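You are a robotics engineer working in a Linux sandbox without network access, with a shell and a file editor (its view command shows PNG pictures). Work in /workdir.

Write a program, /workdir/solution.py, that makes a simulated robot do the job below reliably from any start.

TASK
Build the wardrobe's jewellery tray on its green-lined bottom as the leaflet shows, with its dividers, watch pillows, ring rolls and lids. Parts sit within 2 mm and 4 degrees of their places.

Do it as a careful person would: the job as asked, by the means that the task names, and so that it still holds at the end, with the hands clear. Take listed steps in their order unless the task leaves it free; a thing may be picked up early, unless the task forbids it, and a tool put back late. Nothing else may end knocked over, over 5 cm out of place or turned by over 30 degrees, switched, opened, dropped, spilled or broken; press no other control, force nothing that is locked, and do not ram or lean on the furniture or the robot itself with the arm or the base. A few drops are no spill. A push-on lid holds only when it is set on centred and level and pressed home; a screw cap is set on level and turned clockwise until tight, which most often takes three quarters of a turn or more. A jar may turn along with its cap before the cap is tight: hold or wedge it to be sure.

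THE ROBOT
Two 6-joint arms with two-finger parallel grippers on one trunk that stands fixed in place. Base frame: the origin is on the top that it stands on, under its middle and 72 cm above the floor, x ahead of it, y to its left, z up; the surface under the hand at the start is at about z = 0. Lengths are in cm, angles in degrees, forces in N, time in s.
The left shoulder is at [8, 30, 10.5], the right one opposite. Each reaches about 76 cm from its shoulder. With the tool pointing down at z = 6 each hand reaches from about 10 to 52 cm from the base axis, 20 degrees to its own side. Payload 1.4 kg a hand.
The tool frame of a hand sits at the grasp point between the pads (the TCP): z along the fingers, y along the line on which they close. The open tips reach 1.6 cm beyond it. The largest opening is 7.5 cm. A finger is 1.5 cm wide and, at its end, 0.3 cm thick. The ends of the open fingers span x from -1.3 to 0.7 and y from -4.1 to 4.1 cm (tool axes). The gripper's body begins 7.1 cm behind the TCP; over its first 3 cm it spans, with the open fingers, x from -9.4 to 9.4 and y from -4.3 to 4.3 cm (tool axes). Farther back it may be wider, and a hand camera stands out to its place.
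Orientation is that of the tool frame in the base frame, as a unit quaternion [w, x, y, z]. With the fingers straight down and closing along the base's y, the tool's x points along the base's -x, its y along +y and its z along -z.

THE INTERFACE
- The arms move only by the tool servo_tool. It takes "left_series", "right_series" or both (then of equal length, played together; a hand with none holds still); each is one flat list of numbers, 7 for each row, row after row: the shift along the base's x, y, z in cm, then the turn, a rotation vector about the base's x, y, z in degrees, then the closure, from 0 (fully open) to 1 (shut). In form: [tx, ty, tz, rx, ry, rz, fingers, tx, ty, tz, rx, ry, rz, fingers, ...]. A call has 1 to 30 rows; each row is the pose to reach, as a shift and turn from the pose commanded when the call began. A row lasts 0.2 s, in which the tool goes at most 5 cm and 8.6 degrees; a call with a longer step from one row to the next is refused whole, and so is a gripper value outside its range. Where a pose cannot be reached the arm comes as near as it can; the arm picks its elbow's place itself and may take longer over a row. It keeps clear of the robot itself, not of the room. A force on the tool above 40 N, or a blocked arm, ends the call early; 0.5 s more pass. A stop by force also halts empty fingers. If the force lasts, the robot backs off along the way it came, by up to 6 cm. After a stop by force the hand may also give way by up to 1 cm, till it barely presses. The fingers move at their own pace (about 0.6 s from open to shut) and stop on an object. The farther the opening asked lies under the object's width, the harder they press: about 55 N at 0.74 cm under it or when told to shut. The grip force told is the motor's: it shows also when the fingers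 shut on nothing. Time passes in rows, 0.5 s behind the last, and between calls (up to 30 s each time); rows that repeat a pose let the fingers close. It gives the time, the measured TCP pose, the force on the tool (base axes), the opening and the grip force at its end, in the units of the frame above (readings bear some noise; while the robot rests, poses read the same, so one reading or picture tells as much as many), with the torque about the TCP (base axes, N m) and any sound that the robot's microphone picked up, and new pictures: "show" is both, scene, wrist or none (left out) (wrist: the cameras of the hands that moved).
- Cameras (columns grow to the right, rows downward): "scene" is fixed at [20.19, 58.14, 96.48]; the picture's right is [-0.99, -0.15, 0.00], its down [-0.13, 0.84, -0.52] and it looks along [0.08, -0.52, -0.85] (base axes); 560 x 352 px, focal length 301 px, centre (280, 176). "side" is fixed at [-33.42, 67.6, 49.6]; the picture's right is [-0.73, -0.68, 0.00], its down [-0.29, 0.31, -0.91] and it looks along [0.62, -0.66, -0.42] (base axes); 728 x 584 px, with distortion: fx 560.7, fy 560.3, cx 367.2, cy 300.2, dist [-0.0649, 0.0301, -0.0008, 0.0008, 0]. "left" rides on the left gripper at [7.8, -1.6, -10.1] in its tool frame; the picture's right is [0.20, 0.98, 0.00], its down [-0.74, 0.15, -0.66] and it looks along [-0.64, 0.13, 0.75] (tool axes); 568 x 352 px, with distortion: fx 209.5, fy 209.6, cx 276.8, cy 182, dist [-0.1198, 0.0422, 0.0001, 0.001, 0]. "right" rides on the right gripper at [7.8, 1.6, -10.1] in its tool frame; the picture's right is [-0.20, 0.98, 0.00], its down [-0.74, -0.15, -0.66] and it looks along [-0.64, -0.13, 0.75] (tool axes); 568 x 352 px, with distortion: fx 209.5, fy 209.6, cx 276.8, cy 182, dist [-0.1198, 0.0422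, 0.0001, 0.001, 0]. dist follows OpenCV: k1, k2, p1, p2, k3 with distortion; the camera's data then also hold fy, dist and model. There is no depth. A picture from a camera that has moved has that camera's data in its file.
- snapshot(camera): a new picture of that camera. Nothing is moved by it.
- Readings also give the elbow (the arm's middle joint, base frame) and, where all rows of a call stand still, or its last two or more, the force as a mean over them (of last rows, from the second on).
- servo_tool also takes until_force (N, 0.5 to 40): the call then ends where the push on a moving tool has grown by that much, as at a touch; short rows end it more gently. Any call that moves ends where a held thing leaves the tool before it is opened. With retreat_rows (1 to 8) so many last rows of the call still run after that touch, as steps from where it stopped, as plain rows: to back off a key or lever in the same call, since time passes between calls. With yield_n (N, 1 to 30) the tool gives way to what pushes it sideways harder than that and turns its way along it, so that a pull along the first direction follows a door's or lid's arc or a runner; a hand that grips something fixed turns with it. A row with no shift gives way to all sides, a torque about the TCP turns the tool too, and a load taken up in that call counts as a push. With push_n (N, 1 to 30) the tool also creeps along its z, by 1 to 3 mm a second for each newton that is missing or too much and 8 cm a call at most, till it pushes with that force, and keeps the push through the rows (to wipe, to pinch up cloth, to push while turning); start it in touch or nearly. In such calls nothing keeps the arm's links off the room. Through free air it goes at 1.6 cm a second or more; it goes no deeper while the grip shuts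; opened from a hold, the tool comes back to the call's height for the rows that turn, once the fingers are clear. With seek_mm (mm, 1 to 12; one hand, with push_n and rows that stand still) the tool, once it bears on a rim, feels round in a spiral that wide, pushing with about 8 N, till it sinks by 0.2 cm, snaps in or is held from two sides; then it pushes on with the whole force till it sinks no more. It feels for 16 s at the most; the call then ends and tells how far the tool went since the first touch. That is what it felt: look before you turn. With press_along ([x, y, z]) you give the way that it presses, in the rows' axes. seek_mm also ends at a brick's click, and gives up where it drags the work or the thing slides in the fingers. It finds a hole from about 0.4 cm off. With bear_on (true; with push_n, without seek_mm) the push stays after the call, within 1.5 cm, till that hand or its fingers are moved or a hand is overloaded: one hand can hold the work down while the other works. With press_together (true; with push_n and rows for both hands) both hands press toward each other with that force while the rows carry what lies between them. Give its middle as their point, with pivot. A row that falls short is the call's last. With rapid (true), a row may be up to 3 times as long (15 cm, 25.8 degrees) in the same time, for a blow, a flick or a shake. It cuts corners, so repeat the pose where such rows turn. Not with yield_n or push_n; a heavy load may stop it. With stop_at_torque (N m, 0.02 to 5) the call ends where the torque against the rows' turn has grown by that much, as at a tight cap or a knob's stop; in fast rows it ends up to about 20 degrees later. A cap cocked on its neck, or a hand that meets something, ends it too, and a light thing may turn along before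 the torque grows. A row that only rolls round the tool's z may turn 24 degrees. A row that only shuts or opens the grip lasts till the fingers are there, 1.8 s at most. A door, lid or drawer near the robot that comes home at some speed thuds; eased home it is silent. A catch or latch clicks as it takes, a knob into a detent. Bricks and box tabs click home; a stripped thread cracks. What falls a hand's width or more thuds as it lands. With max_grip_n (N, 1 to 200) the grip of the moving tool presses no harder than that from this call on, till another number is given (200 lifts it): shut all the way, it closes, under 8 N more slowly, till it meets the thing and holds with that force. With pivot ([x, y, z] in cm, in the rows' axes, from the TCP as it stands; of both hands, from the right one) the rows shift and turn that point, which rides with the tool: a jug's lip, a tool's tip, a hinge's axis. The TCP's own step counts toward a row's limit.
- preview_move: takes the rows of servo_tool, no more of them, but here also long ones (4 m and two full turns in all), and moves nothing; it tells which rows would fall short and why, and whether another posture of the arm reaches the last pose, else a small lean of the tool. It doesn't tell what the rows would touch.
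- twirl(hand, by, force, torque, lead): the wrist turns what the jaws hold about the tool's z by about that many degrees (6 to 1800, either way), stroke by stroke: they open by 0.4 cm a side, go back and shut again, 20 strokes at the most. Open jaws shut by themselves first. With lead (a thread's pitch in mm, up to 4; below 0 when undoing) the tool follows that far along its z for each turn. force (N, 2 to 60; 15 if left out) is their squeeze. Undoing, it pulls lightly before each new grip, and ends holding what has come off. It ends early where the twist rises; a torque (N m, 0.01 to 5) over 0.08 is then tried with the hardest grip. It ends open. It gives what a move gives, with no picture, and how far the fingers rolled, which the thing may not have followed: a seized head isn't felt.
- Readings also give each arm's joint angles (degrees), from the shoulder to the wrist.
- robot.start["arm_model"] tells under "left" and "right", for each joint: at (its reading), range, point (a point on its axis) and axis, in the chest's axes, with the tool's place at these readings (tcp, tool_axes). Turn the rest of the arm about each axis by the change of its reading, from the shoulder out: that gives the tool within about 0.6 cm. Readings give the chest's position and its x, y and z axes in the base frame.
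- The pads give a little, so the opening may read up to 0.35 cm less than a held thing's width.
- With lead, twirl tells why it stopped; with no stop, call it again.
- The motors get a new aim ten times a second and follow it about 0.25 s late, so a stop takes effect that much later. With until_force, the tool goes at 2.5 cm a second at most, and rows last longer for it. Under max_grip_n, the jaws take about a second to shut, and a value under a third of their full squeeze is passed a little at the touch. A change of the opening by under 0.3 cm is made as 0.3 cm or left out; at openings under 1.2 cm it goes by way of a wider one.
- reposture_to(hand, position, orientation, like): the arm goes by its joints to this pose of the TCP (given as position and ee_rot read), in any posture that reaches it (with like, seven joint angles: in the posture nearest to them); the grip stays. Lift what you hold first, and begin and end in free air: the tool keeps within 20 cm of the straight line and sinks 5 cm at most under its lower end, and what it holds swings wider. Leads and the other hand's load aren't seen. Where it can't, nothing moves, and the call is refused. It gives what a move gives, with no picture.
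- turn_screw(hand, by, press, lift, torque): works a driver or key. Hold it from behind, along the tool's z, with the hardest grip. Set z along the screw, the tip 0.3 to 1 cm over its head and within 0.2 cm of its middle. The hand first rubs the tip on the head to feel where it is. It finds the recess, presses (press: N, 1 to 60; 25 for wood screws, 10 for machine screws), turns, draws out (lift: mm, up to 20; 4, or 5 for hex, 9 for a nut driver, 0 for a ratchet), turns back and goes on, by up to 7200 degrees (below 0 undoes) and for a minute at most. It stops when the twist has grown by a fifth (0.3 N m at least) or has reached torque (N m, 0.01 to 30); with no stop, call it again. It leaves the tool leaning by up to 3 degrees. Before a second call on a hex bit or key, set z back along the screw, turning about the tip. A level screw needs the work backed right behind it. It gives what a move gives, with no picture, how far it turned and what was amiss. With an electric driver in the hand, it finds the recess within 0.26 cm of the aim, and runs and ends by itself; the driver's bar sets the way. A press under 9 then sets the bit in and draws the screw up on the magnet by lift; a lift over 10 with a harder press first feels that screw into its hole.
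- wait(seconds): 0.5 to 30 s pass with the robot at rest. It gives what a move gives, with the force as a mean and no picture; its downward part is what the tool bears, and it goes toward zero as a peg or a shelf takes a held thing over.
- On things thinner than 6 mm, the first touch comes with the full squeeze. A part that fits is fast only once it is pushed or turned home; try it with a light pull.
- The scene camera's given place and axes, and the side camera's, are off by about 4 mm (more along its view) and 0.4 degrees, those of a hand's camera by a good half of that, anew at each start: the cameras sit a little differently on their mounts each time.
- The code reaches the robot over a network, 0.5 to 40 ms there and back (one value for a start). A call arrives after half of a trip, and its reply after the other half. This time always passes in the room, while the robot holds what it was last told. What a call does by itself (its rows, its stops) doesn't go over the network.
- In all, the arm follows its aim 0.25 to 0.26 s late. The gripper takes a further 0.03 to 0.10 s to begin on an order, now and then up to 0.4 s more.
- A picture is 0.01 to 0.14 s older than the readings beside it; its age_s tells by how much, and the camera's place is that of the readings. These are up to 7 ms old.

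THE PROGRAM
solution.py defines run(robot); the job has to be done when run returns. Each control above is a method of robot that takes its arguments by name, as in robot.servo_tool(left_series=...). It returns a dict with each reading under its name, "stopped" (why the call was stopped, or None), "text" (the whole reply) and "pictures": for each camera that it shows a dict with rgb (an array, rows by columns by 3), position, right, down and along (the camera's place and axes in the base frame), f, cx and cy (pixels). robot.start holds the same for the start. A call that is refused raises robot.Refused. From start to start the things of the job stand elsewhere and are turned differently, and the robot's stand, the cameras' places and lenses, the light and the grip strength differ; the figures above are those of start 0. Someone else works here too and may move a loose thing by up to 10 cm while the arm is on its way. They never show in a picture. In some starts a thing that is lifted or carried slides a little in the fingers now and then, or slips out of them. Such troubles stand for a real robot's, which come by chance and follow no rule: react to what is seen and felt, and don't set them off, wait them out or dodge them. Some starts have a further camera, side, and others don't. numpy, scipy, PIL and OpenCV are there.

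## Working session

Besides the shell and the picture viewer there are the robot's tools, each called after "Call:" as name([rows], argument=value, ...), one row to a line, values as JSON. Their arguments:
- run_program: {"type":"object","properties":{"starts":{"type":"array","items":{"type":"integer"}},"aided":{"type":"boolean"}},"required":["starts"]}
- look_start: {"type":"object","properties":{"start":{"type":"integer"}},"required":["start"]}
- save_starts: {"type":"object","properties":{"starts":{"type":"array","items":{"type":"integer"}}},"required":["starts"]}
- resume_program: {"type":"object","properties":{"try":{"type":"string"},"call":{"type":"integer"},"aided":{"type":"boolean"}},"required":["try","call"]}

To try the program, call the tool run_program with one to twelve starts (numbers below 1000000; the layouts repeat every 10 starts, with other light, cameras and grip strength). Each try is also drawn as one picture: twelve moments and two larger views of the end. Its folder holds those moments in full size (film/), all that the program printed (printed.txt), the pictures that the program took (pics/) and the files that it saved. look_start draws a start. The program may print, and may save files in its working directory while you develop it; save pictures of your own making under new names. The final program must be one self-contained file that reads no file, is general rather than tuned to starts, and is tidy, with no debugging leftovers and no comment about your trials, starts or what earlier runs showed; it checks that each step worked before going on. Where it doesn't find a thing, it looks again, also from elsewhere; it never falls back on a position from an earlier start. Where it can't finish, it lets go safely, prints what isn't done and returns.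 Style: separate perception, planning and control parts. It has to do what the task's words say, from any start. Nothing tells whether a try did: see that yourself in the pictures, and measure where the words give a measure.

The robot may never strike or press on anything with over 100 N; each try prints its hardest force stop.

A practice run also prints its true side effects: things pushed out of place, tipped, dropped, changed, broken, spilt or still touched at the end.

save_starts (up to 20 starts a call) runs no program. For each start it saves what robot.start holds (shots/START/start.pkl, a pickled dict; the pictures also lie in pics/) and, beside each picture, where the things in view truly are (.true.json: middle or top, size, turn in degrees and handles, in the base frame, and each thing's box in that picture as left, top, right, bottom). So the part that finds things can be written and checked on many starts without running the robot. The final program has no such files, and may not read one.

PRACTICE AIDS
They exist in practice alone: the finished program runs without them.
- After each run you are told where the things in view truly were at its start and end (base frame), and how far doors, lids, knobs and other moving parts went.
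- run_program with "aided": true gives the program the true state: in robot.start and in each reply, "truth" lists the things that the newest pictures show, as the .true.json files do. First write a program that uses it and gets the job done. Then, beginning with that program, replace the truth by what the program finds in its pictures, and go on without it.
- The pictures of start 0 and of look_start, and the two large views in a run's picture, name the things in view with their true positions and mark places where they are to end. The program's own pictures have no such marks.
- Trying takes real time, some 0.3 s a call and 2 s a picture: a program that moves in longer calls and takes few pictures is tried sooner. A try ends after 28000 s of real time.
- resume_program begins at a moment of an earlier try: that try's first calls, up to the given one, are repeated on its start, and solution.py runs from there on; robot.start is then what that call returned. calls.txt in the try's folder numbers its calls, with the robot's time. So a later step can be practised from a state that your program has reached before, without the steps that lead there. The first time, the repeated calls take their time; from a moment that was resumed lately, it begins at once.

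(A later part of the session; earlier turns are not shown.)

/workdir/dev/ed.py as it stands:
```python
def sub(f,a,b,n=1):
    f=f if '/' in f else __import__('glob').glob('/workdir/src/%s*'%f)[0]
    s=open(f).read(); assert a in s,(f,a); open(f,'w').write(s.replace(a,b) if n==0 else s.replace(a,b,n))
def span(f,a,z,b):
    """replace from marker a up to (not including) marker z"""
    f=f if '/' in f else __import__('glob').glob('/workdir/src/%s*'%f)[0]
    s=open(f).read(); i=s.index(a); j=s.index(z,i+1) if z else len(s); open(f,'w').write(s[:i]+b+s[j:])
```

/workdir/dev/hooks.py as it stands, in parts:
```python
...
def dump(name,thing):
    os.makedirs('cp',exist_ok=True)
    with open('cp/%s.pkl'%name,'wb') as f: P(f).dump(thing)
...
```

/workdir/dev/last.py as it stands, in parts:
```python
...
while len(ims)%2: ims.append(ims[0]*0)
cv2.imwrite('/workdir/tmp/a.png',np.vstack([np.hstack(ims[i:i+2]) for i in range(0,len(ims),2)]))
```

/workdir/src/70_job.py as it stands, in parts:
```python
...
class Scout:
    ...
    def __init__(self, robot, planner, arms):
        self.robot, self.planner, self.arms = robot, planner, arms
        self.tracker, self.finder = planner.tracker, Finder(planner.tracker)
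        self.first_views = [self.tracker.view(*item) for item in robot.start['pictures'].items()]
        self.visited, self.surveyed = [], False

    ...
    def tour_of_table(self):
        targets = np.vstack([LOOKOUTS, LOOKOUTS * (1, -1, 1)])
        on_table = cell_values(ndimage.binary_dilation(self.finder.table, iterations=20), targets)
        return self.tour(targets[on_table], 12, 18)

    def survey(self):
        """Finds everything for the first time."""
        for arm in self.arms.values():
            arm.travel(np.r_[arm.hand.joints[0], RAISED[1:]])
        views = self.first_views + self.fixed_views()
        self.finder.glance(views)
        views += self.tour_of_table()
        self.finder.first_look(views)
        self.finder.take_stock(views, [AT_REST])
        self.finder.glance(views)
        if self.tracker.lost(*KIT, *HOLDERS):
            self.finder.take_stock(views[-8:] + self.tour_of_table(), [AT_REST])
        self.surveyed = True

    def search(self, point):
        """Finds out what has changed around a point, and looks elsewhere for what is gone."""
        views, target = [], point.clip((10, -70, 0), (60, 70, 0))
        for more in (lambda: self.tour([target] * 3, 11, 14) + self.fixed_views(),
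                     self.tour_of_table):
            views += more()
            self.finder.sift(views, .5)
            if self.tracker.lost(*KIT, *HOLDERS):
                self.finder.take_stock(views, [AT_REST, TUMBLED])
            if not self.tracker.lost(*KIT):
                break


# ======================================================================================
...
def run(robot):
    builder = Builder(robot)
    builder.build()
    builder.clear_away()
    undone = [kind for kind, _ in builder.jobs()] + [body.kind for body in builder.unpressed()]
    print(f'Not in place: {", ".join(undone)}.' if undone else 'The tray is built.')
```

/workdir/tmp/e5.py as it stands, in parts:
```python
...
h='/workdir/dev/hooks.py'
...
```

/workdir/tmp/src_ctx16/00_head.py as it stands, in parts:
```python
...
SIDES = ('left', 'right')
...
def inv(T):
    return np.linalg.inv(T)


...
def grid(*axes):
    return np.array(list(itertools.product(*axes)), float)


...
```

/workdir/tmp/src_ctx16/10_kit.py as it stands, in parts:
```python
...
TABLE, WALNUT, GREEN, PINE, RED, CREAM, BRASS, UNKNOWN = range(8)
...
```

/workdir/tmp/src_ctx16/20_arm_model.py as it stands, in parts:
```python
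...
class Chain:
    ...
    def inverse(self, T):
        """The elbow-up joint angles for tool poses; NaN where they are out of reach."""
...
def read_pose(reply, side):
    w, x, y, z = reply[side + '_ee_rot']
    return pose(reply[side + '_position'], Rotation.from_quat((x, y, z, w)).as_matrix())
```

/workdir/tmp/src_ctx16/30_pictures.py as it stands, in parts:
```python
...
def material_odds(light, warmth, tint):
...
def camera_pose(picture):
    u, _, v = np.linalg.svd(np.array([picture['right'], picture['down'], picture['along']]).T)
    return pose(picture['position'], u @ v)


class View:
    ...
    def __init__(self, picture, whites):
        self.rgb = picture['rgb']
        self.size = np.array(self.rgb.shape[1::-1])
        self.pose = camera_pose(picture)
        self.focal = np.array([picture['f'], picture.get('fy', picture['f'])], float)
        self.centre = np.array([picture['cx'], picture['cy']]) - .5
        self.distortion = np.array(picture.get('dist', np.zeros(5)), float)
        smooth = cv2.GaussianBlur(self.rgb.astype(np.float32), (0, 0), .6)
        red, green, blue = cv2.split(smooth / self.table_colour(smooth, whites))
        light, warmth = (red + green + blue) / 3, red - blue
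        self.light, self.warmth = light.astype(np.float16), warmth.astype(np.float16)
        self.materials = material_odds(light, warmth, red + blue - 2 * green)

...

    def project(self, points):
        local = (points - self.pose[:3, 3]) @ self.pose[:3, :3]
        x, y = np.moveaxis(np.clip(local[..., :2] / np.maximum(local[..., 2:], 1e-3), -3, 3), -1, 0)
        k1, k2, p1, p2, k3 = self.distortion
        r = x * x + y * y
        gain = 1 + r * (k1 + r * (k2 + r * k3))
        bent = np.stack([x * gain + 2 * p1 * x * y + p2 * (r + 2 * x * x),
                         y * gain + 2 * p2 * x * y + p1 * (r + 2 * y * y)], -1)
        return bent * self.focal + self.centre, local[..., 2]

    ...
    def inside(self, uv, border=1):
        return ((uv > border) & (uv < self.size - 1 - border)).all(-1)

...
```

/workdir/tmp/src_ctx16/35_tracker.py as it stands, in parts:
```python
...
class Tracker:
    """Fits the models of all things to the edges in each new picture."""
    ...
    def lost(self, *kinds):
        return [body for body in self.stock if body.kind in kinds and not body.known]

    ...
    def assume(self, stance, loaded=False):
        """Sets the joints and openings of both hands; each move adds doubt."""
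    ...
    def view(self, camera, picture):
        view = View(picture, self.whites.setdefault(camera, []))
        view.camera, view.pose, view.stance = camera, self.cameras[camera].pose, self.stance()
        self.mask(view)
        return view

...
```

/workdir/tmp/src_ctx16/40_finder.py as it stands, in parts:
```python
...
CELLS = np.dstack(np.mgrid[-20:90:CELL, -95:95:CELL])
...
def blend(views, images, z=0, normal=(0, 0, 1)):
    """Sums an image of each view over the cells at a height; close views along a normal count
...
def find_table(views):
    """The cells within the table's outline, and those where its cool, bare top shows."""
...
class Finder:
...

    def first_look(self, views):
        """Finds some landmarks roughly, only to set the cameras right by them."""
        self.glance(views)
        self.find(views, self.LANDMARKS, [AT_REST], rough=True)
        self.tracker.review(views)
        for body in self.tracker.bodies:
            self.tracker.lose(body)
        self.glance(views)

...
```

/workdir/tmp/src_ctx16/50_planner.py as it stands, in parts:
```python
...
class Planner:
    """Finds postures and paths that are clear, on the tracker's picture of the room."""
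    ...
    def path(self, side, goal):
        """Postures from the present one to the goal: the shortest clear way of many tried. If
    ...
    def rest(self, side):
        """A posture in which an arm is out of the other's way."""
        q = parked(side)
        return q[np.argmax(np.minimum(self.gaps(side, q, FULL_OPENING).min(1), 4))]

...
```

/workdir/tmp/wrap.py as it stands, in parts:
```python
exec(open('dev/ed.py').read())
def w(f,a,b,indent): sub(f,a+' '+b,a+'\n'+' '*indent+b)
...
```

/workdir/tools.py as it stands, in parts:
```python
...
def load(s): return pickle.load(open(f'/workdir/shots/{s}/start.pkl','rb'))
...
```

Call:
save_starts(starts=[194])

```text
shots/194: start.pkl, pics/000_scene.true.json, pics/000_right.true.json, pics/000_left.true.json, pics/000_side.true.json
```

```bash
cd /workdir; cat dev/lib.py; cat dev/t10.py; grep -n "\.table\b\|bare_table" src/*.py; nproc; free -g | head -2; cat src/20_arm_model.py
```

```text
import sys,pickle,time,glob; sys.path[:0]=['/workdir','/workdir/dev']
from tools import *
for f in sorted(glob.glob('/workdir/src/[0-9]*.py')): exec(compile(open(f).read(),f,'exec'))
np.set_printoptions(linewidth=200,precision=2,suppress=True)
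exec(open('/workdir/dev/aid.py').read())
exec(open('/workdir/dev/lib.py').read())
def mock(tr,table,bare,label):
    pl=Planner(tr); t0=time.time(); out=[]
    for side in SIDES: tr.hands[side].joints=pl.rest(side)
    def go(side,T):
        q,m=pl.reach(side,T); h=tr.hands[side]; assert m>-.8,m; path=pl.path(side,q); h.joints=q
    def park(side):
        q=pl.rest(side); pl.path(side,q); tr.hands[side].joints=q
    def jobs(): return [(k,p) for k,ps in PLACES.items() for p in ps if not any(b.place is not None and norm((b.place-p)[:3,3])<.1 for b in tr.all(k))]
    def tag(side,g): return '%s%d'%(side[0].upper(),np.degrees(np.arccos(min(1,abs(g.pose[2,2 if g.use!=PASS else 1])))).round())
    held=None; F=Finder(tr); F.table,F.bare_table=table,bare
    for it in range(70):
        if not jobs(): break
        kind=jobs()[0][0]; R=Route(pl,F.bare_table,kind,[p for k,p in jobs() if k==kind])
        try:
            if held:
                side,body,g=held; h=tr.hands[side]; park(other_side(side)); st=body.kind==kind and R.next_step(side,body,g)
                if not st:
                    sp=Route(pl,F.bare_table,body.kind,[]).any_spot(side,body,g,former); out.append('ASIDE')
                    if sp is None: out.append('NOSPOT'); break
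                    st=Step(STAND,sp)
                if st.action==FIT:
                    go(side,pl.highest(side,tr.tray.pose@shift(z=ENTRY[kind]+1.3)@st.pose@g.pose@turn(Y,-5*(kind in BOARDS)),(2,1))); body.parent=tr.tray; body.value=body.place=st.pose; held=None
                    h.joints=pl.reach(side,pl.first_reached(side,[body.pose@shift(z=RELEASE.get(kind,0))@g.pose@shift(z=-4*k) for k in (1,.8,.6,.4,0)]))[0]; h.opening=g.width+1
                elif st.action==STAND:
                    go(side,pl.highest(side,st.pose@g.pose,(5,3.5,2.2))); body.parent=None; body.value=st.pose; held=None; out[-1]+='>(%d,%d,%d)'%(*st.pose[:2,3],heading(st.pose))
                    h.joints=pl.reach(side,body.pose@g.pose@shift(z=-g.depth))[0]; h.opening=g.opening
                else:
                    go(side,st.pose@g.pose); h.opening=g.opening; o=other_side(side); h2=tr.hands[o]; h2.opening=st.grasp.opening; go(o,st.pose@st.grasp.pose@shift(z=-5))
                    h2.joints=pl.reach(o,st.pose@st.grasp.pose)[0]; body.parent=h2; body.value=inv(st.grasp.pose); h.joints=pl.reach(side,st.pose@g.pose@shift(z=-5))[0]; held=o,body,st.grasp; out[-1]+='>H'+tag(o,st.grasp)
            else:
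                if not R.is_open():
                    loose=[b for b in tr.resting if b.kind in PLACES and not b.parent]
                    p=next(filter(None,(plan_pull(pl,table,j,m) for m in ([],loose) for j in (jobs(),jobs()[:1]))),None)
                    if not p: out.append('NOPULL '+kind); break
                    if not p.in_way: tr.tray.value=pose(p[3])@tr.tray.value; out.append('PULL%s%s'%(p[0][0].upper(),p[3][:2])); continue
                    F.reserve(tr.tray.shape,pose(p.step)@tr.tray.pose); kind=p.in_way[0].kind; p=next(Route(pl,bare,kind,[]).makeshifts(p.in_way[:1],0),None)
                else:
                    loose=[b for b in tr.all(kind) if b.place is None]; p=next(itertools.chain(R.choices(loose,0),R.makeshifts(loose,0)),None)
                if not p: out.append('NO '+kind); break
                former=p[1].pose
                side,body,g=p; h=tr.hands[side]; park(other_side(side)); h.opening=g.opening; T=body.pose@g.pose
                go(side,pl.highest(side,T@shift(z=-g.depth),(5,3.5,2,1))); h.joints=pl.reach(side,pl.highest(side,T,(7,6,5,3.5,2.2)))[0]
                out.append('%s:%s'%(short(kind),tag(side,g))); g=g if kind==LID and g.use==FIT else squared(g); body.parent=h; body.value=inv(g.pose); h.opening=g.width; held=side,body,g
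        except Trouble as e: out.append(str(e)); break
    print(label,'%.0fs'%(time.time()-t0),'OK' if not jobs() else 'FAIL',*out,flush=True)
def surveyed(s):
    import os
    f='/workdir/tmp/table%d.pkl'%s
    if not os.path.exists(f):
        tr,pl,shots,things=survey_data(40+s); views=[]
        for c,p,r in shots: tr.follow(r); views.append(tr.view(c,p))
        pickle.dump(find_table(views),open(f,'wb'))
    return pickle.load(open(f,'rb'))
if __name__=='__main__':
  for s in map(int,sys.argv[1:]):
    st=load(s); tr=Tracker(st); aided_bodies(tr,with_leaflet(truth(s)+truth(s+10)))
    mock(tr,*surveyed(s),s)
src/40_finder.py:259:        self.table = self.bare_table = None
src/40_finder.py:263:        return self.table & np.any([norm(CELLS - base[:2], axis=2) < reach
src/40_finder.py:269:        self.bare_table = self.bare_table & (shape.distance(apply(inv(T), cells)) > 3)
src/40_finder.py:356:        self.table, self.bare_table = find_table(views)
src/40_finder.py:357:        if (T := find_leaflet(views, self.table)) is not None:
src/55_route.py:94:    def __init__(self, planner, bare_table, kind, places, least=LIMIT_MARGIN + .5):
src/55_route.py:95:        self.planner, self.tracker, self.bare_table = planner, planner.tracker, bare_table
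src/55_route.py:184:        on_table = cell_values(self.bare_table, outline).all(1)
src/70_job.py:41:        on_table = cell_values(ndimage.binary_dilation(self.finder.table, iterations=20), targets)
src/70_job.py:98:        return Route(self.planner, self.finder.bare_table, kind, places)
src/70_job.py:158:        shove = plan_shove(route, self.finder.table, [body for body in bodies if not in_slot(body)])
src/70_job.py:270:        pulls = (plan_pull(self.planner, self.finder.table, jobs, movable)
2
               total        used        free      shared  buff/cache   available
Mem:               3           0           3           0           0           3


# ======================================================================================
# Models: the arms
# ======================================================================================

class Chain:
    """Nominal kinematics of an arm: a turret, three pitch joints, a wrist yaw and a roll."""

    def __init__(self, start, side):
        model, joints = start['arm_model'][side], [0, 1, 3, 4, 5, 6]
        mirror = -np.sign(model['axis'][0][Z])
        sense, zero = np.array([mirror, 1, 1, 1, mirror, mirror]), np.array([0, 0, 0, 0, 90, 0])
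        at = zero + sense * (np.array(model['at'])[joints] - zero)
        self.limits = np.sort(zero + sense * (np.array(model['range'])[joints].T - zero), 0).T
        chest = np.array(start['chest position'])
        points = np.array(model['point'])[joints] + chest
        self.base = points[0] * (1, 1, 0)
        turret = flat(*self.base, -at[0])
        _, shoulder, elbow, wrist, yaw_joint, _ = apply(inv(turret), points)
        along = rot((0, at[1:4].sum(), 0))[:, Z]
        self.shoulder = shoulder * (1, 0, 1)
        self.upper = norm(elbow - shoulder)
        self.fore = rot((0, -at[1:3].sum(), 0)) @ (elbow - wrist) * (-1, 0, -1)
        self.neck = (yaw_joint - wrist) @ along
        centre = apply(turret, wrist + self.neck * along)
        self.tool = np.array(model['tool_axes']) @ (model['tcp'] + chest - centre)

    def links(self, q):
        """The frames of the six joints and of the tool, for one posture or many."""
        q = np.moveaxis(np.asarray(q, float), -1, 0)
        steps = (pose(self.base) @ turn(Z, -q[0]), pose(self.shoulder) @ turn(Y, q[1]),
                 shift(z=self.upper) @ turn(Y, q[2]), pose(self.fore) @ turn(Y, q[3]),
                 shift(z=self.neck) @ turn(X, 90 - q[4]), turn(Z, -q[5]), pose(self.tool))
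        return list(itertools.accumulate(steps, np.matmul))

    def forward(self, q):
        return self.links(q)[-1]

    def inverse(self, T):
        """The elbow-up joint angles for tool poses; NaN where they are out of reach."""
        wrist = T[..., :3, 3] - T[..., :3, :3] @ self.tool - self.base
        azimuth = np.degrees(np.arctan2(wrist[..., Y], wrist[..., X]))
        R = turn(Z, -azimuth) @ T
        pitch = np.arctan2(R[..., 0, 2], R[..., 2, 2]) % (2 * np.pi)
        out = np.hypot(wrist[..., X], wrist[..., Y]) - self.shoulder[X] - self.neck * np.sin(pitch)
        up = wrist[..., Z] - self.shoulder[Z] - self.neck * np.cos(pitch)
        a, b = self.upper, norm(self.fore)
        with np.errstate(invalid='ignore'):
            bend = np.arccos((out ** 2 + up ** 2 - a * a - b * b) / (2 * a * b))
        lift = np.arctan2(out, up) - np.arctan2(b * np.sin(bend), a + b * np.cos(bend))
        elbow = bend - np.arctan2(self.fore[X], self.fore[Z])
        yaw = np.arccos(np.clip(-R[..., 1, 2], -1, 1))
        roll = -np.arctan2(R[..., 1, 0], R[..., 1, 1])
        angles = (-np.radians(azimuth), lift, elbow, pitch - lift - elbow, yaw, roll)
        return np.degrees(np.stack(angles, -1))

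    def margin(self, q):
        """How far postures are from a joint limit, from a straight elbow, or from having the
        wrist over the base."""
        room = np.minimum(q - self.limits[:, 0], self.limits[:, 1] - q).min(-1)
        out = self.links(q * (0, 1, 1, 1, 1, 1))[4][..., X, 3] - self.base[X]
        return np.nan_to_num(np.min([room, (q[..., 2] - 28) / 2, 3 * (out - 9)], 0), nan=-90)

    def balls(self, q):
        """Centres of the balls of LINK_BALLS, for one posture or many."""
        frames = np.stack(self.links(q), -3)[..., LINK_BALLS[:, 0].astype(int), :3, :]
        return (frames[..., :3] @ LINK_BALLS[:, 1:4, None])[..., 0] + frames[..., 3]


def row_of_balls(link, start, end, radius, count):
    return np.c_[np.full(count, link), np.linspace(start, end, count), np.full(count, radius)]


# Balls that enclose an arm behind its fingers: link, centre in that link's frame, radius.
LINK_BALLS = np.vstack([
    row_of_balls(0, (0, 0, 2.5), (1, 0, 9), 5.3, 3),
    row_of_balls(1, (0, 0, 4), (0, 0, 20), 4.2, 5),
    row_of_balls(2, (0, 0, 0), (-5, 0, 3), 5.5, 2),
    row_of_balls(2, (-6, 0, 7), (-6, 0, 21), 3.8, 5),
    row_of_balls(3, (0, 0, 0), (0, 0, 7), 5, 3),
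    row_of_balls(4, (-6, 0, 0), (0, 0, 3), 4.6, 2),
    row_of_balls(6, (-6.5, -2.2, -10), (-6.5, 2.2, -10), 3.4, 2),
    row_of_balls(6, (-2.5, -2.2, -10), (-2.5, 2.2, -10), 3.4, 2),
    row_of_balls(6, (1.5, 0, -12), (5, 0, -12), 2.2, 2),
    row_of_balls(6, (8, 0, -11), (8, 0, -11), 3.4, 1),
])
BALL_RADII = LINK_BALLS[:, 4]
FOOT = box((-6, 7.5), 22.5, (-9, 5.7), UNKNOWN)      # the room kept free round an arm's base
MAST_BALLS = np.vstack([(0, 0, 2, 6), row_of_balls(0, (0, 0, 7), (-12, 0, 48), 4, 10)[:, 1:]])

# Cuts through a finger in the tool frame: z, least x, greatest x, thickness.
FINGER_CUTS = ((1.55, -.8, .6, .22), (-2, -3.3, .9, .6), (-5.5, -5, 1.2, 2.4),
               (-7.3, -5.5, 1.2, 2.4))
FINGERTIP = FINGER_CUTS[0][0]
FULL_OPENING = 7.5
RAISED = np.array([0, -22, 98, 72, 90, 0.])     # a posture with the hand high and drawn in


def finger_points(opening):
    """Points on the outline of both fingers, in the tool frame."""
    points = []
    for a, b in zip(FINGER_CUTS, FINGER_CUTS[1:-1]):
        for z, low, high, thickness in np.linspace(a, b, 4, endpoint=False):
            outer = opening / 2 + thickness
            across = np.linspace(low, high, 2 + int((high - low) / .8))
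            points.append(grid(across, (-outer, outer), (z,)))
    return np.vstack(points)


def gripper_shape(side, opening, grow=.25):
    """What the gripper hides from a camera, drawn slightly too large."""
    mirror = 1 if side == 'left' else -1
    solids = [Solid([(x, sign * (opening / 2 + y), z + grow) for z, low, high, thickness in cuts
                     for x in (low - grow, high + grow) for y in (-.6 * grow, thickness + grow)],
                    UNKNOWN)
              for sign in (-1, 1) for cuts in zip(FINGER_CUTS, FINGER_CUTS[1:])]
    rack = mirror * (opening / 2 + np.array([-3.8, 2]))
    solids.append(Solid(grid((-1.5, .7), rack, (-8, -6.1)), UNKNOWN))
    solids.append(Solid(grid((-9, .1), (-5.8 * mirror, 5.4 * mirror), (-14, -6.9)), UNKNOWN))
    return Shape(solids)


def read_pose(reply, side):
    w, x, y, z = reply[side + '_ee_rot']
    return pose(reply[side + '_position'], Rotation.from_quat((x, y, z, w)).as_matrix())
```

```bash
cd /workdir; cat tools.py | head -40; cat > dev/replay.py <<'E'
# views of a run's survey, rebuilt from its saved pictures
exec(open('/workdir/dev/lib.py').read())
import json,os,re
def picture(f):
    p=json.load(open(f[:-3]+'json')); p['rgb']=cv2.imread(f)[...,::-1].copy(); return p
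def run_pics(run):
    return [(os.path.basename(f)[4:-4],int(os.path.basename(f)[:3]),f) for f in sorted(glob.glob('/workdir/runs/%s/pics/[0-9][0-9][0-9]_*.png'%run))]
def survey_pics(run):
    """start pictures, fixed views and the first tour"""
    out=[]; right=False
    for cam,n,f in run_pics(run):
        if n and (cam=='left' and right or cam in('scene','side') and n>12): break
        right|=n>0 and cam=='right'
        out.append((cam,n,f))
        if sum(c in SIDES and m>0 for c,m,_ in out)==8: break
    return out
def replay(run,pics=None):
    s=int(run.split('start')[1]); own=os.path.exists('/workdir/shots/%d'%s); st=load(s if own else s%10)
    st=dict(st); first={c:picture(f) for c,n,f in run_pics(run) if n==0}
    for c in SIDES:
        mount=inv(read_pose(st,c))@camera_pose(st['pictures'][c]); T=camera_pose(first[c])@inv(mount)
        if not own: st[c+'_position']=T[:3,3]; x,y,z,w=Rotation.from_matrix(T[:3,:3]).as_quat(); st[c+'_ee_rot']=(w,x,y,z)
    st['pictures']=first; tr=Tracker(st); views=[]; pl=Planner(tr); rest={c:pl.rest(c) for c in SIDES}
    for cam,n,f in pics or survey_pics(run):
        p=picture(f)
        if n:
            stance={c:(rest[c],7.5) for c in SIDES}
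            if cam in SIDES: stance[cam]=(tr.hands[cam].chain.inverse(camera_pose(p)@inv(tr.cameras[cam].value)),7.5)
            tr.assume(stance)
        views.append(tr.view(cam,p)); views[-1].n=n
    return tr,views
E
cat > dev/t80.py <<'E'
exec(open('/workdir/dev/replay.py').read())
tr,views=replay(sys.argv[1]); print([(v.camera,v.n) for v in views]); print({c:np.round(w).astype(int).tolist() for c,w in tr.whites.items()})
rows=[]
for vs in (views[:sum(v.n<9 for v in views)],views):
    images = [np.dstack([view.materials[..., TABLE] * (view.warmth < .06), 1 - view.materials[..., UNKNOWN]]) for view in vs]
    cool, seen = cv2.split(blend(vs, images)); table,bare=find_table(vs)
    rgb=blend(vs,[np.dstack([v.rgb.astype(np.float32),np.ones(v.rgb.shape[:2])]) for v in vs]); rgb=rgb[...,2::-1]/(rgb[...,3:]+1e-3)
    g=lambda a:np.dstack([a*255.]*3)
    rows.append(np.hstack([rgb,g(np.clip(cool/(seen+.1),0,1)),g(cool>.6*seen+.1),np.dstack([table*200,bare*255,bare*255])]))
cv2.imwrite('tmp/a.png',np.vstack(rows).astype(np.uint8))
E
python dev/t80.py 053_start194
```

```text
import pickle, json, numpy as np, cv2
def load(s): return pickle.load(open(f'/workdir/shots/{s}/start.pkl','rb'))
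def truth(s):
    out={}
    import glob
    seen=[]
    for f in sorted(glob.glob(f'/workdir/shots/{s}/pics/*.true.json')):
        for t in json.load(open(f))['things']:
            key=(t['name'],tuple(t['centre']))
            if key not in out: out[key]=t
    return list(out.values())
def save(path,rgb,scale=1,interp=cv2.INTER_CUBIC):
    if scale!=1: rgb=cv2.resize(rgb,None,fx=scale,fy=scale,interpolation=interp)
    cv2.imwrite(path,rgb[...,::-1] if rgb.ndim==3 else rgb)
def sheet(ims,cols,path,scale=1,rot=False):
    ims=[i[::-1,::-1] if rot else i for i in ims]
    ims=[cv2.resize(i,None,fx=scale,fy=scale,interpolation=cv2.INTER_CUBIC if scale>1 else cv2.INTER_AREA) if scale!=1 else i for i in ims]
    h=max(i.shape[0] for i in ims); w=max(i.shape[1] for i in ims)
    rows=(len(ims)+cols-1)//cols
    S=np.zeros((rows*h,cols*w,3),np.uint8)
    for k,i in enumerate(ims):
        S[k//cols*h:k//cols*h+i.shape[0],k%cols*w:k%cols*w+i.shape[1]]=i
        cv2.putText(S,str(k),(k%cols*w+3,k//cols*h+14),0,.5,(255,255,0),1)
    save(path,S)
[('left', 0), ('right', 0), ('scene', 0), ('side', 0), ('scene', 6), ('side', 7), ('left', 10), ('left', 12), ('left', 15), ('left', 17), ('right', 21), ('right', 24), ('right', 26)]
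{'left': [[117, 139, 124], [195, 192, 197], [209, 206, 210], [195, 192, 195], [205, 202, 206]], 'right': [[194, 200, 207], [198, 206, 215], [207, 215, 224], [195, 202, 211]], 'scene': [[193, 187, 189], [203, 198, 200]], 'side': [[164, 172, 179], [173, 182, 191]]}
```

View /workdir/tmp/a.png

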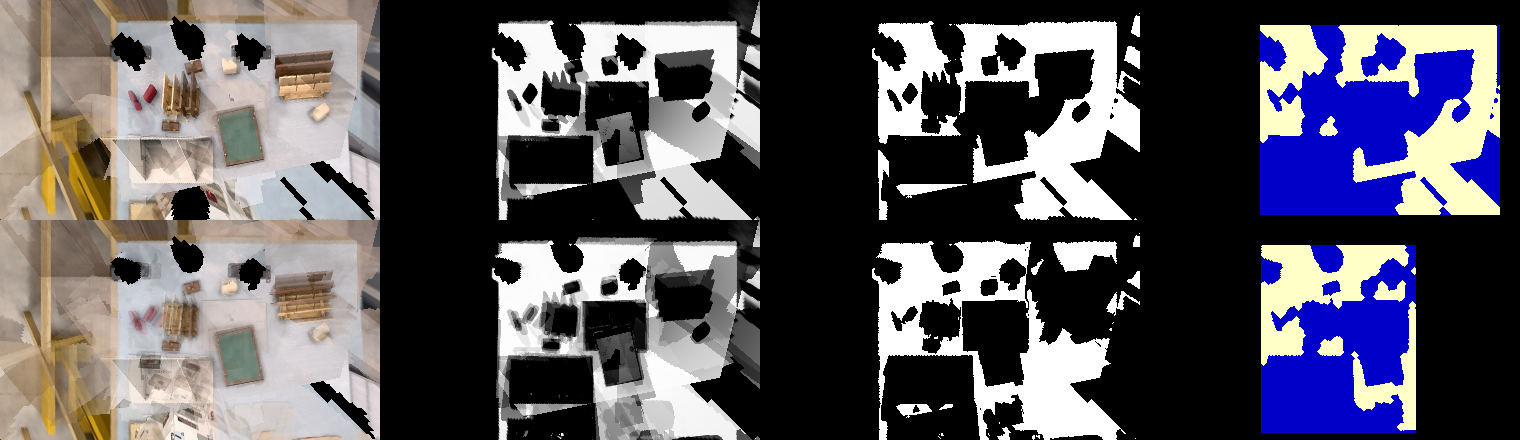

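```bash
cd /workdir; cat > dev/t81.py <<'E'
# whites and table outlines over saved surveys
exec(open('/workdir/dev/replay.py').read())
runs=[os.path.basename(r) for r in sorted(glob.glob('/workdir/runs/0*')) if int(os.path.basename(r)[:3]) in (28,31,32,33,36,37,41,42,51,52,53)]
out={}
for run in runs[int(sys.argv[1])::2]:
    try:
        tr,views=replay(run)
        if len(views)<8: continue
        res=[]
        for vs in (views[:sum(v.n==0 or v.camera not in SIDES for v in views)],views):
            table,bare=find_table(vs); c=CELLS[table]; res.append((*c.min(0),*c.max(0),bare.sum()//4))
        out[run]=dict(tr.whites),res,bare
        print(run,len(views),*[np.array(r).astype(int) for r in res],flush=True)
    except Exception as e: print(run,'ERR',repr(e),flush=True)
pickle.dump(out,open('tmp/t81_%s.pkl'%sys.argv[1],'wb'))
E
export OMP_NUM_THREADS=1 OPENBLAS_NUM_THREADS=1; (python dev/t81.py 0 > tmp/t81_0.txt & python dev/t81.py 1 > tmp/t81_1.txt; wait); cat tmp/t81_?.txt | awk '{k=substr($1,length($1)); print k, $0}' | sort | cut -c3-
```

```text
028_start80 14 [  -8  -60   84   57 5869] [  -8  -60   84   58 6417]
031_start90 14 [  -8  -60   85   56 5815] [  -8  -60   85   57 6477]
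032_start100 14 [  -8  -60   86   56 5458] [  -8  -60   86   57 6444]
033_start110 14 [  -9  -60   85   56 5276] [  -9  -61   84   56 6350]
036_start130 14 [  -8  -60   85   56 6382] [  -8  -61   85   57 6609]
037_start140 14 [  -8  -60   87   57 5617] [  -8  -61   82   58 6177]
041_start150 14 [  -8  -60   85   57 6316] [  -8  -60   85   59 6624]
042_start160 14 [  -8  -60   76   57 5348] [  -8  -60   85   57 6391]
051_start170 14 [  -8  -60   86   56 5366] [  -8  -60   85   59 6178]
052_start180 14 [  -9  -60   86   57 6255] [  -8  -61   86   57 6674]
053_start190 14 [  -8  -61   88   57 6587] [  -9  -61   86   57 6704]
028_start81 13 [  -8  -75   84   40 5717] [  -8  -75   84   40 6347]
031_start91 13 [  -8  -75   85   40 6171] [  -8  -76   88   40 6614]
032_start101 13 [  -9  -76   87   40 5819] [  -9  -76   87   40 6455]
036_start131 13 [  -8  -75   81   40 5551] [  -8  -76   84   40 6457]
037_start141 13 [  -8  -76   87   40 6079] [  -8  -76   88   40 6646]
041_start151 13 [  -8  -76   84   40 5730] [  -8  -76   84   40 6037]
042_start161 13 [  -8  -75   84   41 5767] [  -8  -76   85   40 6522]
051_start171 13 [  -8  -76   86   40 5881] [  -8  -76   86   39 6264]
052_start181 13 [  -8  -74   88   40 4829] [  -8  -74   86   40 6102]
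053_start191 13 [  -8  -76   84   39 5875] [  -8  -76   84   39 6327]
028_start82 14 [  -8  -46   86   71 6660] [  -8  -45   84   71 6826]
031_start92 14 [  -7  -45   85   72 6184] [  -8  -44   85   71 6673]
032_start102 14 [  -8  -45   86   72 6037] [  -8  -44   85   71 6556]
033_start112 14 [  -8  -46   85   71 6129] [  -8  -45   77   71 6323]
036_start132 14 [  -8  -46   83   70 5819] [  -8  -45   77   70 6125]
037_start142 14 [  -7  -44   88   71 5798] [  -8  -44   87   71 6727]
041_start152 14 [  -9  -45   86   71 5801] [  -9  -44   86   71 6743]
042_start162 14 [  -8  -46   87   71 6214] [  -8  -44   86   71 6584]
051_start172 14 [  -8  -45   85   70 5938] [  -8  -45   85   71 6445]
052_start182 14 [  -8  -44   88   71 5841] [  -8  -44   88   71 6578]
053_start192 14 [  -7  -45   87   71 6267] [  -7  -44   87   71 6844]
028_start83 14 [ -13  -81   79   36 5962] [ -13  -81   80   36 6790]
031_start93 14 [ -13  -81   88   34 5684] [ -13  -81   88   36 6484]
032_start103 14 [ -13  -81   79   35 5814] [ -13  -81   80   36 6484]
036_start133 14 [ -13  -80   80   36 5691] [ -13  -80   81   36 6464]
037_start143 14 [ -12  -80   80   37 5581] [ -12  -80   81   37 6359]
041_start153 14 [ -13  -80   75   36 5369] [ -13  -80   78   36 6682]
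042_start163 14 [ -13  -80   79   36 5736] [ -13  -80   79   36 6423]
051_start173 14 [ -13  -80   88   37 5663] [ -13  -80   88   36 6510]
052_start183 14 [ -14  -81   86   36 5675] [ -14  -80   79   36 6344]
053_start193 14 [ -14  -81   78   35 5678] [ -14  -81   79   36 6491]
028_start84 13 [  -9  -35   86   81 6249] [  -9  -35   86   81 6347]
031_start104 13 [  -8  -36   71   82 5092] [  -8  -35   84   82 5988]
031_start94 13 [  -8  -35   78   82 5858] [  -8  -35   83   82 6118]
033_start114 13 [  -8  -36   88   81 6247] [  -8  -35   86   81 6297]
033_start124 12 [  -8  -29   79   82 4664] [  -9  -35   85   82 5643]
036_start134 13 [  -8  -35   87   81 6474] [  -8  -35   87   81 6506]
037_start144 13 [  -8  -35   87   81 6592] [  -8  -35   86   81 6460]
041_start154 13 [  -8  -36   76   82 5453] [  -9  -35   84   82 6096]
042_start164 13 [  -8  -36   80   83 5874] [  -8  -35   85   83 6110]
051_start174 13 [  -8  -35   80   80 5581] [  -8  -35   84   80 5735]
052_start184 13 [  -7  -34   88   80 5881] [  -7  -33   87   80 6080]
053_start194 13 [  -7  -35   87   84 4978] [  -7  -34   86   42 2725]
028_start85 13 [  -8  -36   73   80 5160] [  -7  -36   88   80 6271]
031_start95 13 [  -8  -35   88   82 6277] [  -8  -35   88   82 6546]
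032_start105 13 [  -7  -36   86   82 5233] [  -7  -35   87   86 6428]
036_start135 13 [  -9  -36   77   82 5696] [  -9  -36   88   87 6909]
037_start145 13 [  -8  -33   75   82 5505] [  -8  -35   88   82 6363]
041_start155 13 [  -8  -36   77   81 5427] [  -8  -36   88   81 6298]
042_start165 13 [  -9  -34   87   82 6217] [  -8  -35   87   82 6351]
051_start175 13 [  -8  -36   86   81 6635] [  -8  -35   86   81 6625]
052_start185 13 [  -8  -35   83   80 5661] [  -8  -35   85   83 6583]
053_start195 13 [  -8  -35   88   82 6814] [  -8  -35   88   82 6877]
028_start86 13 [  -8  -36   86   81 6546] [  -8  -36   86   81 6881]
031_start96 13 [ -10  -36   84   81 6063] [  -9  -36   84   81 6718]
032_start106 13 [  -8  -35   77   81 5015] [  -8  -35   85   81 6302]
033_start116 13 [  -9  -35   80   83 6256] [  -8  -36   87   83 7014]
036_start136 13 [  -8  -36   75   82 5699] [  -8  -20   85   82 5666]
037_start146 13 [  -8  -35   75   80 5877] [  -8  -35   86   81 6724]
041_start156 13 [  -9  -35   75   81 5829] [  -9  -35   85   81 6701]
042_start166 13 [  -8  -36   86   81 6493] [  -8  -36   87   81 6887]
051_start166 13 [  -8  -36   86   81 6491] [  -8  -36   87   81 6891]
052_start186 13 [  -9  -36   75   81 5705] [  -9  -35   86   81 6559]
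053_start196 13 [  -8  -36   86   80 6531] [  -8  -35   87   80 6796]
028_start87 13 [  -7  -35   88   81 6385] [  -7  -35   86   81 6491]
031_start97 13 [  -8  -35   85   81 6015] [  -8  -35   85   81 6635]
032_start107 13 [  -8  -36   85   81 5966] [  -8  -35   85   81 6598]
033_start117 13 [  -8  -35   88   81 5978] [  -8  -35   87   81 6617]
036_start137 13 [  -8  -34   86   82 6603] [  -8  -34   86   82 6677]
037_start147 13 [  -8  -35   83   81 5705] [  -9  -35   86   81 6592]
041_start157 13 [  -8  -36   84   80 6124] [  -8  -36   84   80 6493]
042_start167 13 [  -8  -35   87   82 6407] [  -8  -35   87   82 6949]
051_start177 13 [  -9  -35   86   81 6179] [  -9  -35   85   81 6685]
052_start187 13 [  -8  -35   87   81 6663] [  -8  -35   87   81 6765]
053_start197 13 [  -9  -35   87   81 6212] [  -8  -34   85   81 6494]
028_start88 13 [  -9  -35   80   81 5666] [  -9  -35   86   81 6527]
031_start98 13 [  -8  -35   87   81 6579] [  -8  -35   86   81 6361]
032_start108 13 [  -9  -35   85   82 6161] [  -9  -35   85   82 6448]
036_start138 13 [  -9  -35   86   81 6704] [  -9  -35   86   81 6935]
037_start148 13 [  -8  -35   88   81 6205] [  -8  -35   88   81 6632]
041_start158 13 [  -8  -34   87   81 6525] [  -8  -34   87   81 6724]
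042_start168 13 [  -8  -35   85   81 6395] [  -8  -35   85   81 6243]
051_start178 13 [  -7  -34   88   81 6066] [  -7  -35   88   81 6691]
052_start188 13 [  -8  -36   77   80 5576] [  -8  -35   82   81 5931]
053_start198 13 [  -9  -35   86   81 6024] [  -9  -35   88   81 6621]
028_start89 13 [ -13  -40   82   76 6209] [ -13  -40   82   76 6656]
031_start109 13 [ -13  -41   80   76 6050] [ -13  -40   85   76 6968]
031_start99 13 [ -13  -41   79   74 5882] [ -12  -40   82   79 6752]
033_start119 13 [ -14  -40   75   78 5856] [ -14  -40   85   78 6656]
036_start139 13 [ -14  -40   74   75 5361] [ -14  -40   86   75 6601]
037_start149 13 [ -13  -42   80   74 6054] [ -13  -41   82   77 7071]
041_start159 13 [ -13  -42   82   74 6447] [ -13  -42   82   74 6822]
042_start169 13 [ -13  -39   59   77 5034] [ -13  -39   81   77 6341]
051_start169 13 [ -13  -39   59   77 5035] [ -13  -39   81   77 6339]
052_start189 13 [ -13  -40   81   76 5908] [ -13  -40   84   77 7326]
053_start199 13 [ -14  -40   75   78 6130] [ -13  -40   86   78 6967]
```

```bash
cd /workdir; python - <<'E'
import pickle,numpy as np
out={**pickle.load(open('tmp/t81_0.pkl','rb')),**pickle.load(open('tmp/t81_1.pkl','rb'))}
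T=[];W=[]
for run,(whites,res,bare) in sorted(out.items()):
    for c,w in whites.items():
        if not w: print(run,c,'NO WHITE'); continue
        w=np.array(w); h=w/w.mean(1,keepdims=True); t=h[:,0]+h[:,2]-2*h[:,1]; a=h[:,0]-h[:,2]
        T.append(np.median(t)); W.append(np.median(a))
        if np.abs(t-np.median(t)).max()>.025 or np.abs(a-np.median(a)).max()>.035: print(run,c,'tint',t.round(2),'warm',a.round(2),'L',w.mean(1).round())
print('tint',np.percentile(T,[0,1,10,50,90,99,100]).round(3)); print('warm',np.percentile(W,[0,1,10,50,90,99,100]).round(3))
E
python dev/t80.py 036_start136
```

```text
032_start105 side tint [-0.07 -0.07] warm [0.14 0.07] L [164. 249.]
032_start106 scene tint [-0.08 -0.01] warm [-0.03 -0.  ] L [243. 253.]
036_start136 right tint [0.04 0.03 0.03 0.04] warm [-0.07 -0.01 -0.13 -0.18] L [186. 166. 179. 174.]
041_start153 right tint [-0.08 -0.09 -0.08 -0.08 -0.08 -0.08] warm [-0.12 -0.17 -0.12 -0.16 -0.15 -0.18] L [141. 159. 144. 158. 118. 158.]
053_start194 left tint [-0.3   0.04  0.04  0.03  0.04] warm [-0.06 -0.01 -0.    0.   -0.  ] L [126. 195. 208. 194. 204.]
tint [-0.099 -0.085 -0.061 -0.028  0.011  0.04   0.077]
warm [-0.202 -0.181 -0.128 -0.036  0.043  0.109  0.195]
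[('left', 0), ('right', 0), ('scene', 0), ('side', 0), ('scene', 7), ('side', 8), ('left', 12), ('left', 14), ('left', 17), ('left', 19), ('right', 23), ('right', 26), ('right', 28)]
{'left': [[170, 186, 202], [182, 200, 218], [175, 191, 207], [173, 190, 206], [171, 188, 204]], 'right': [[181, 184, 193], [166, 164, 167], [168, 177, 192], [159, 172, 191]], 'scene': [[137, 150, 162], [137, 150, 160]], 'side': [[147, 159, 172], [156, 169, 182]]}
```

View /workdir/tmp/a.png

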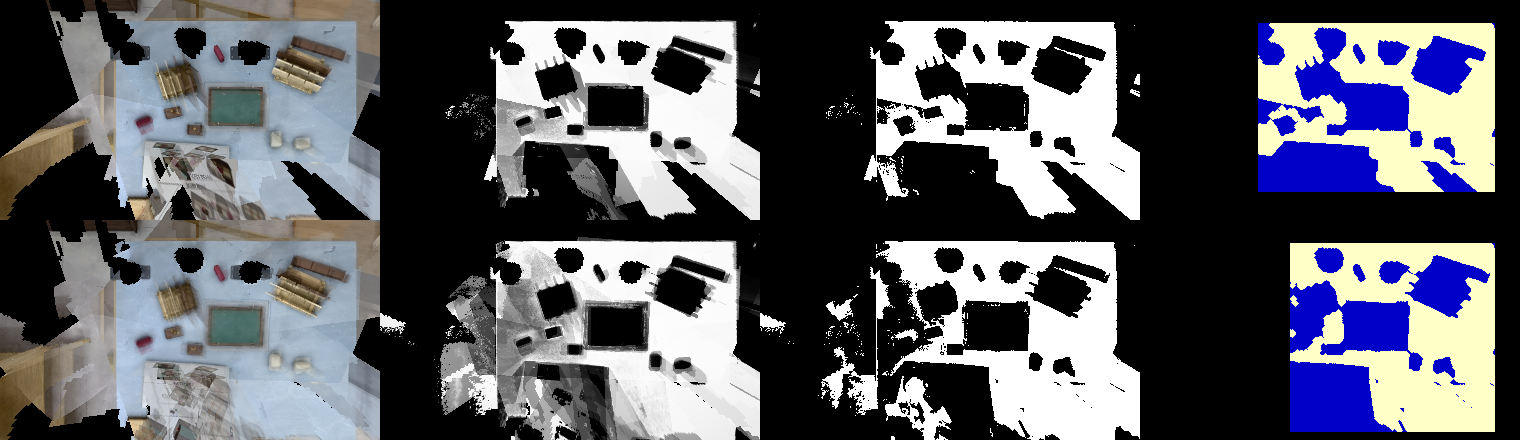

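```bash
cd /workdir; python - <<'E'
exec(open('dev/ed.py').read())
span('30',"        smooth = cv2.GaussianBlur(self.rgb.astype(np.float32), (0, 0), .6)\n","    def project(self, points):",
'''        whites += self.table_colours()
        self.whites, self.own_white = whites, max(0, len(whites) - 1)
        self.balance()

    def smooth(self):
        return cv2.GaussianBlur(self.rgb.astype(np.float32), (0, 0), .6)

    def table_colours(self):
        """The bare table's colour, if it shows: the bluest common grey where it should be."""
        uv, depth = self.project(grid(np.arange(3, 55, 1.), np.arange(-55, 55, 1.), (0,)))
        u, v = uv[self.inside(uv) & (depth > 1)].astype(int).T
        seen = self.smooth()[v, u]
        red, green, blue = seen.T / (seen.mean(1) + 1)
        warmth, tint = red - blue, red + blue - 2 * green
        grey = (seen.mean(1) > 100) & (np.abs(warmth + .03) < .26) & (np.abs(tint) < .15)
        if grey.sum() <= 60:
            return []
        return [np.median(seen[grey & (warmth < np.percentile(warmth[grey], 20) + .04)], 0)]

    def balance(self):
        """Reckons the colours as shares of the table's, whose hue is pooled over the camera's
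        pictures so far."""
        known = np.array(self.whites or [(180, 180, 180)], np.float32)
        white = np.median(known / known.mean(1, keepdims=True), 0) * known[self.own_white].mean()
        red, green, blue = cv2.split(self.smooth() / white)
        light, warmth = (red + green + blue) / 3, red - blue
        self.light, self.warmth = light.astype(np.float16), warmth.astype(np.float16)
        self.materials = material_odds(light, warmth, red + blue - 2 * green)

''')
sub('70',"        views += self.tour_of_table()\n        self.finder.first_look(views)\n","        views += self.tour_of_table()\n        for view in views:\n            view.balance()\n        self.finder.first_look(views)\n")
sub('70',"""            if not self.tracker.lost(*KIT):
                break
""","""            if not self.tracker.lost(*KIT):
                return
        self.finder.widen(views)
""")
sub('40',"    def first_look(self, views):\n",'''    def widen(self, views):
        """Adds to the table what further views show of it."""
        self.table = self.table | find_table(views)[0]

    def first_look(self, views):
''')
E
sed -n 48,92p src/30_pictures.py; grep -n "View(" src/*.py
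python - <<'E'
s=open('/workdir/dev/replay.py').read()
s=s.replace("    return tr,views\n","    for v in views: v.balance()\n    return tr,views\n"); open('/workdir/dev/replay.py','w').write(s)
E
export OMP_NUM_THREADS=1 OPENBLAS_NUM_THREADS=1; for i in 0 1; do cp tmp/t81_$i.pkl tmp/t81_old$i.pkl; done; (python dev/t81.py 0 > tmp/t81_0.txt & python dev/t81.py 1 > tmp/t81_1.txt; wait); grep ERR tmp/t81_?.txt
cat > dev/t82.py <<'E'
import pickle,numpy as np
L=lambda n:{**pickle.load(open('tmp/t81_%s0.pkl'%n,'rb')),**pickle.load(open('tmp/t81_%s1.pkl'%n,'rb'))}
out,old=L(''),L('old'); T=[];W=[]
med={k:np.median([r[1][1] for run,r in out.items() if run[-1]==k],0) for k in '0123456789'}
for run,(whites,res,bare) in sorted(out.items()):
    for r in res:
        d=np.array(r)-med[run[-1]]
        if np.abs(d[[0,1,3]]).max()>4 or r[4]<4500: print(run,'OUTLINE',np.array(r).astype(int),med[run[-1]].astype(int))
    for c,w in whites.items():
        if not w: print(run,c,'NO WHITE'); continue
        f=lambda w:(lambda h:(h[:,0]+h[:,2]-2*h[:,1],h[:,0]-h[:,2]))(np.array(w)/np.array(w).mean(1,keepdims=True))
        (t,a),(t0,a0)=f(w),f(old[run][0][c]); T.append(np.median(t)); W.append(np.median(a))
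        if np.abs(t-np.median(t)).max()>.025 or np.abs(a-np.median(a)).max()>.035 or abs(np.median(a)-np.median(a0))>.008 or abs(np.median(t)-np.median(t0))>.005 or len(a)!=len(a0):
            print(run,c,'tint',t.round(2),'warm',a.round(2),'L',np.mean(w,1).round(),'| old %d %.3f %.3f'%(len(a0),np.median(t0),np.median(a0)))
print('tint',np.percentile(T,[0,1,10,50,90,99,100]).round(3)); print('warm',np.percentile(W,[0,1,10,50,90,99,100]).round(3))
E
python dev/t82.py
```

```text
    return pose(picture['position'], u @ v)


class View:
    """A picture with its lens, its pose and, for each pixel, the odds of each material."""

    def __init__(self, picture, whites):
        self.rgb = picture['rgb']
        self.size = np.array(self.rgb.shape[1::-1])
        self.pose = camera_pose(picture)
        self.focal = np.array([picture['f'], picture.get('fy', picture['f'])], float)
        self.centre = np.array([picture['cx'], picture['cy']]) - .5
        self.distortion = np.array(picture.get('dist', np.zeros(5)), float)
        whites += self.table_colours()
        self.whites, self.own_white = whites, max(0, len(whites) - 1)
        self.balance()

    def smooth(self):
        return cv2.GaussianBlur(self.rgb.astype(np.float32), (0, 0), .6)

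    def table_colours(self):
        """The bare table's colour, if it shows: the bluest common grey where it should be."""
        uv, depth = self.project(grid(np.arange(3, 55, 1.), np.arange(-55, 55, 1.), (0,)))
        u, v = uv[self.inside(uv) & (depth > 1)].astype(int).T
        seen = self.smooth()[v, u]
        red, green, blue = seen.T / (seen.mean(1) + 1)
        warmth, tint = red - blue, red + blue - 2 * green
        grey = (seen.mean(1) > 100) & (np.abs(warmth + .03) < .26) & (np.abs(tint) < .15)
        if grey.sum() <= 60:
            return []
        return [np.median(seen[grey & (warmth < np.percentile(warmth[grey], 20) + .04)], 0)]

    def balance(self):
        """Reckons the colours as shares of the table's, whose hue is pooled over the camera's
        pictures so far."""
        known = np.array(self.whites or [(180, 180, 180)], np.float32)
        white = np.median(known / known.mean(1, keepdims=True), 0) * known[self.own_white].mean()
        red, green, blue = cv2.split(self.smooth() / white)
        light, warmth = (red + green + blue) / 3, red - blue
        self.light, self.warmth = light.astype(np.float16), warmth.astype(np.float16)
        self.materials = material_odds(light, warmth, red + blue - 2 * green)

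    def project(self, points):
        local = (points - self.pose[:3, 3]) @ self.pose[:3, :3]
        x, y = np.moveaxis(np.clip(local[..., :2] / np.maximum(local[..., 2:], 1e-3), -3, 3), -1, 0)
src/35_tracker.py:179:                lens = self.lenses[name] = View(picture, [])
src/35_tracker.py:341:        view = View(picture, self.whites.setdefault(camera, []))
032_start105 side tint [-0.07 -0.09] warm [0.14 0.09] L [164. 247.] | old 2 -0.068 0.102
032_start106 scene tint [-0.08 -0.01] warm [-0.03 -0.  ] L [243. 253.] | old 2 -0.044 -0.015
033_start124 OUTLINE [  -8  -29   79   82 4659] [  -8  -35   85   81 6090]
036_start130 scene tint [-0.06 -0.06] warm [-0.19 -0.19] L [172. 183.] | old 2 -0.061 -0.178
036_start135 OUTLINE [  -9  -36   88   87 6910] [  -8  -35   88   82 6465]
036_start136 right tint [0.04 0.03 0.03 0.03] warm [-0.24 -0.25 -0.25 -0.24] L [195. 194. 190. 190.] | old 4 0.034 -0.098
036_start136 scene tint [-0.01 -0.01] warm [-0.24 -0.24] L [160. 166.] | old 2 -0.014 -0.162
037_start140 left tint [0.02 0.02 0.02 0.02 0.02] warm [-0.23 -0.22 -0.23 -0.23 -0.24] L [206. 188. 225. 219. 210.] | old 5 0.016 -0.200
041_start153 right tint [-0.08 -0.07 -0.08 -0.08 -0.08 -0.08] warm [-0.21 -0.21 -0.2  -0.21 -0.21 -0.2 ] L [169. 165. 163. 179. 160. 170.] | old 6 -0.079 -0.154
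042_start163 side tint [-0.08 -0.09] warm [-0.18 -0.18] L [159. 167.] | old 2 -0.074 -0.155
052_start189 left tint [-0.01 -0.   -0.   -0.01 -0.01] warm [-0.24 -0.25 -0.24 -0.24 -0.24] L [184. 181. 176. 184. 189.] | old 4 -0.010 -0.166
052_start189 right tint [0.01 0.01 0.01 0.01] warm [-0.21 -0.21 -0.22 -0.21] L [158. 179. 163. 162.] | old 4 0.011 -0.202
tint [-0.099 -0.086 -0.061 -0.028  0.01   0.041  0.077]
warm [-0.244 -0.21  -0.128 -0.036  0.043  0.111  0.195]
```

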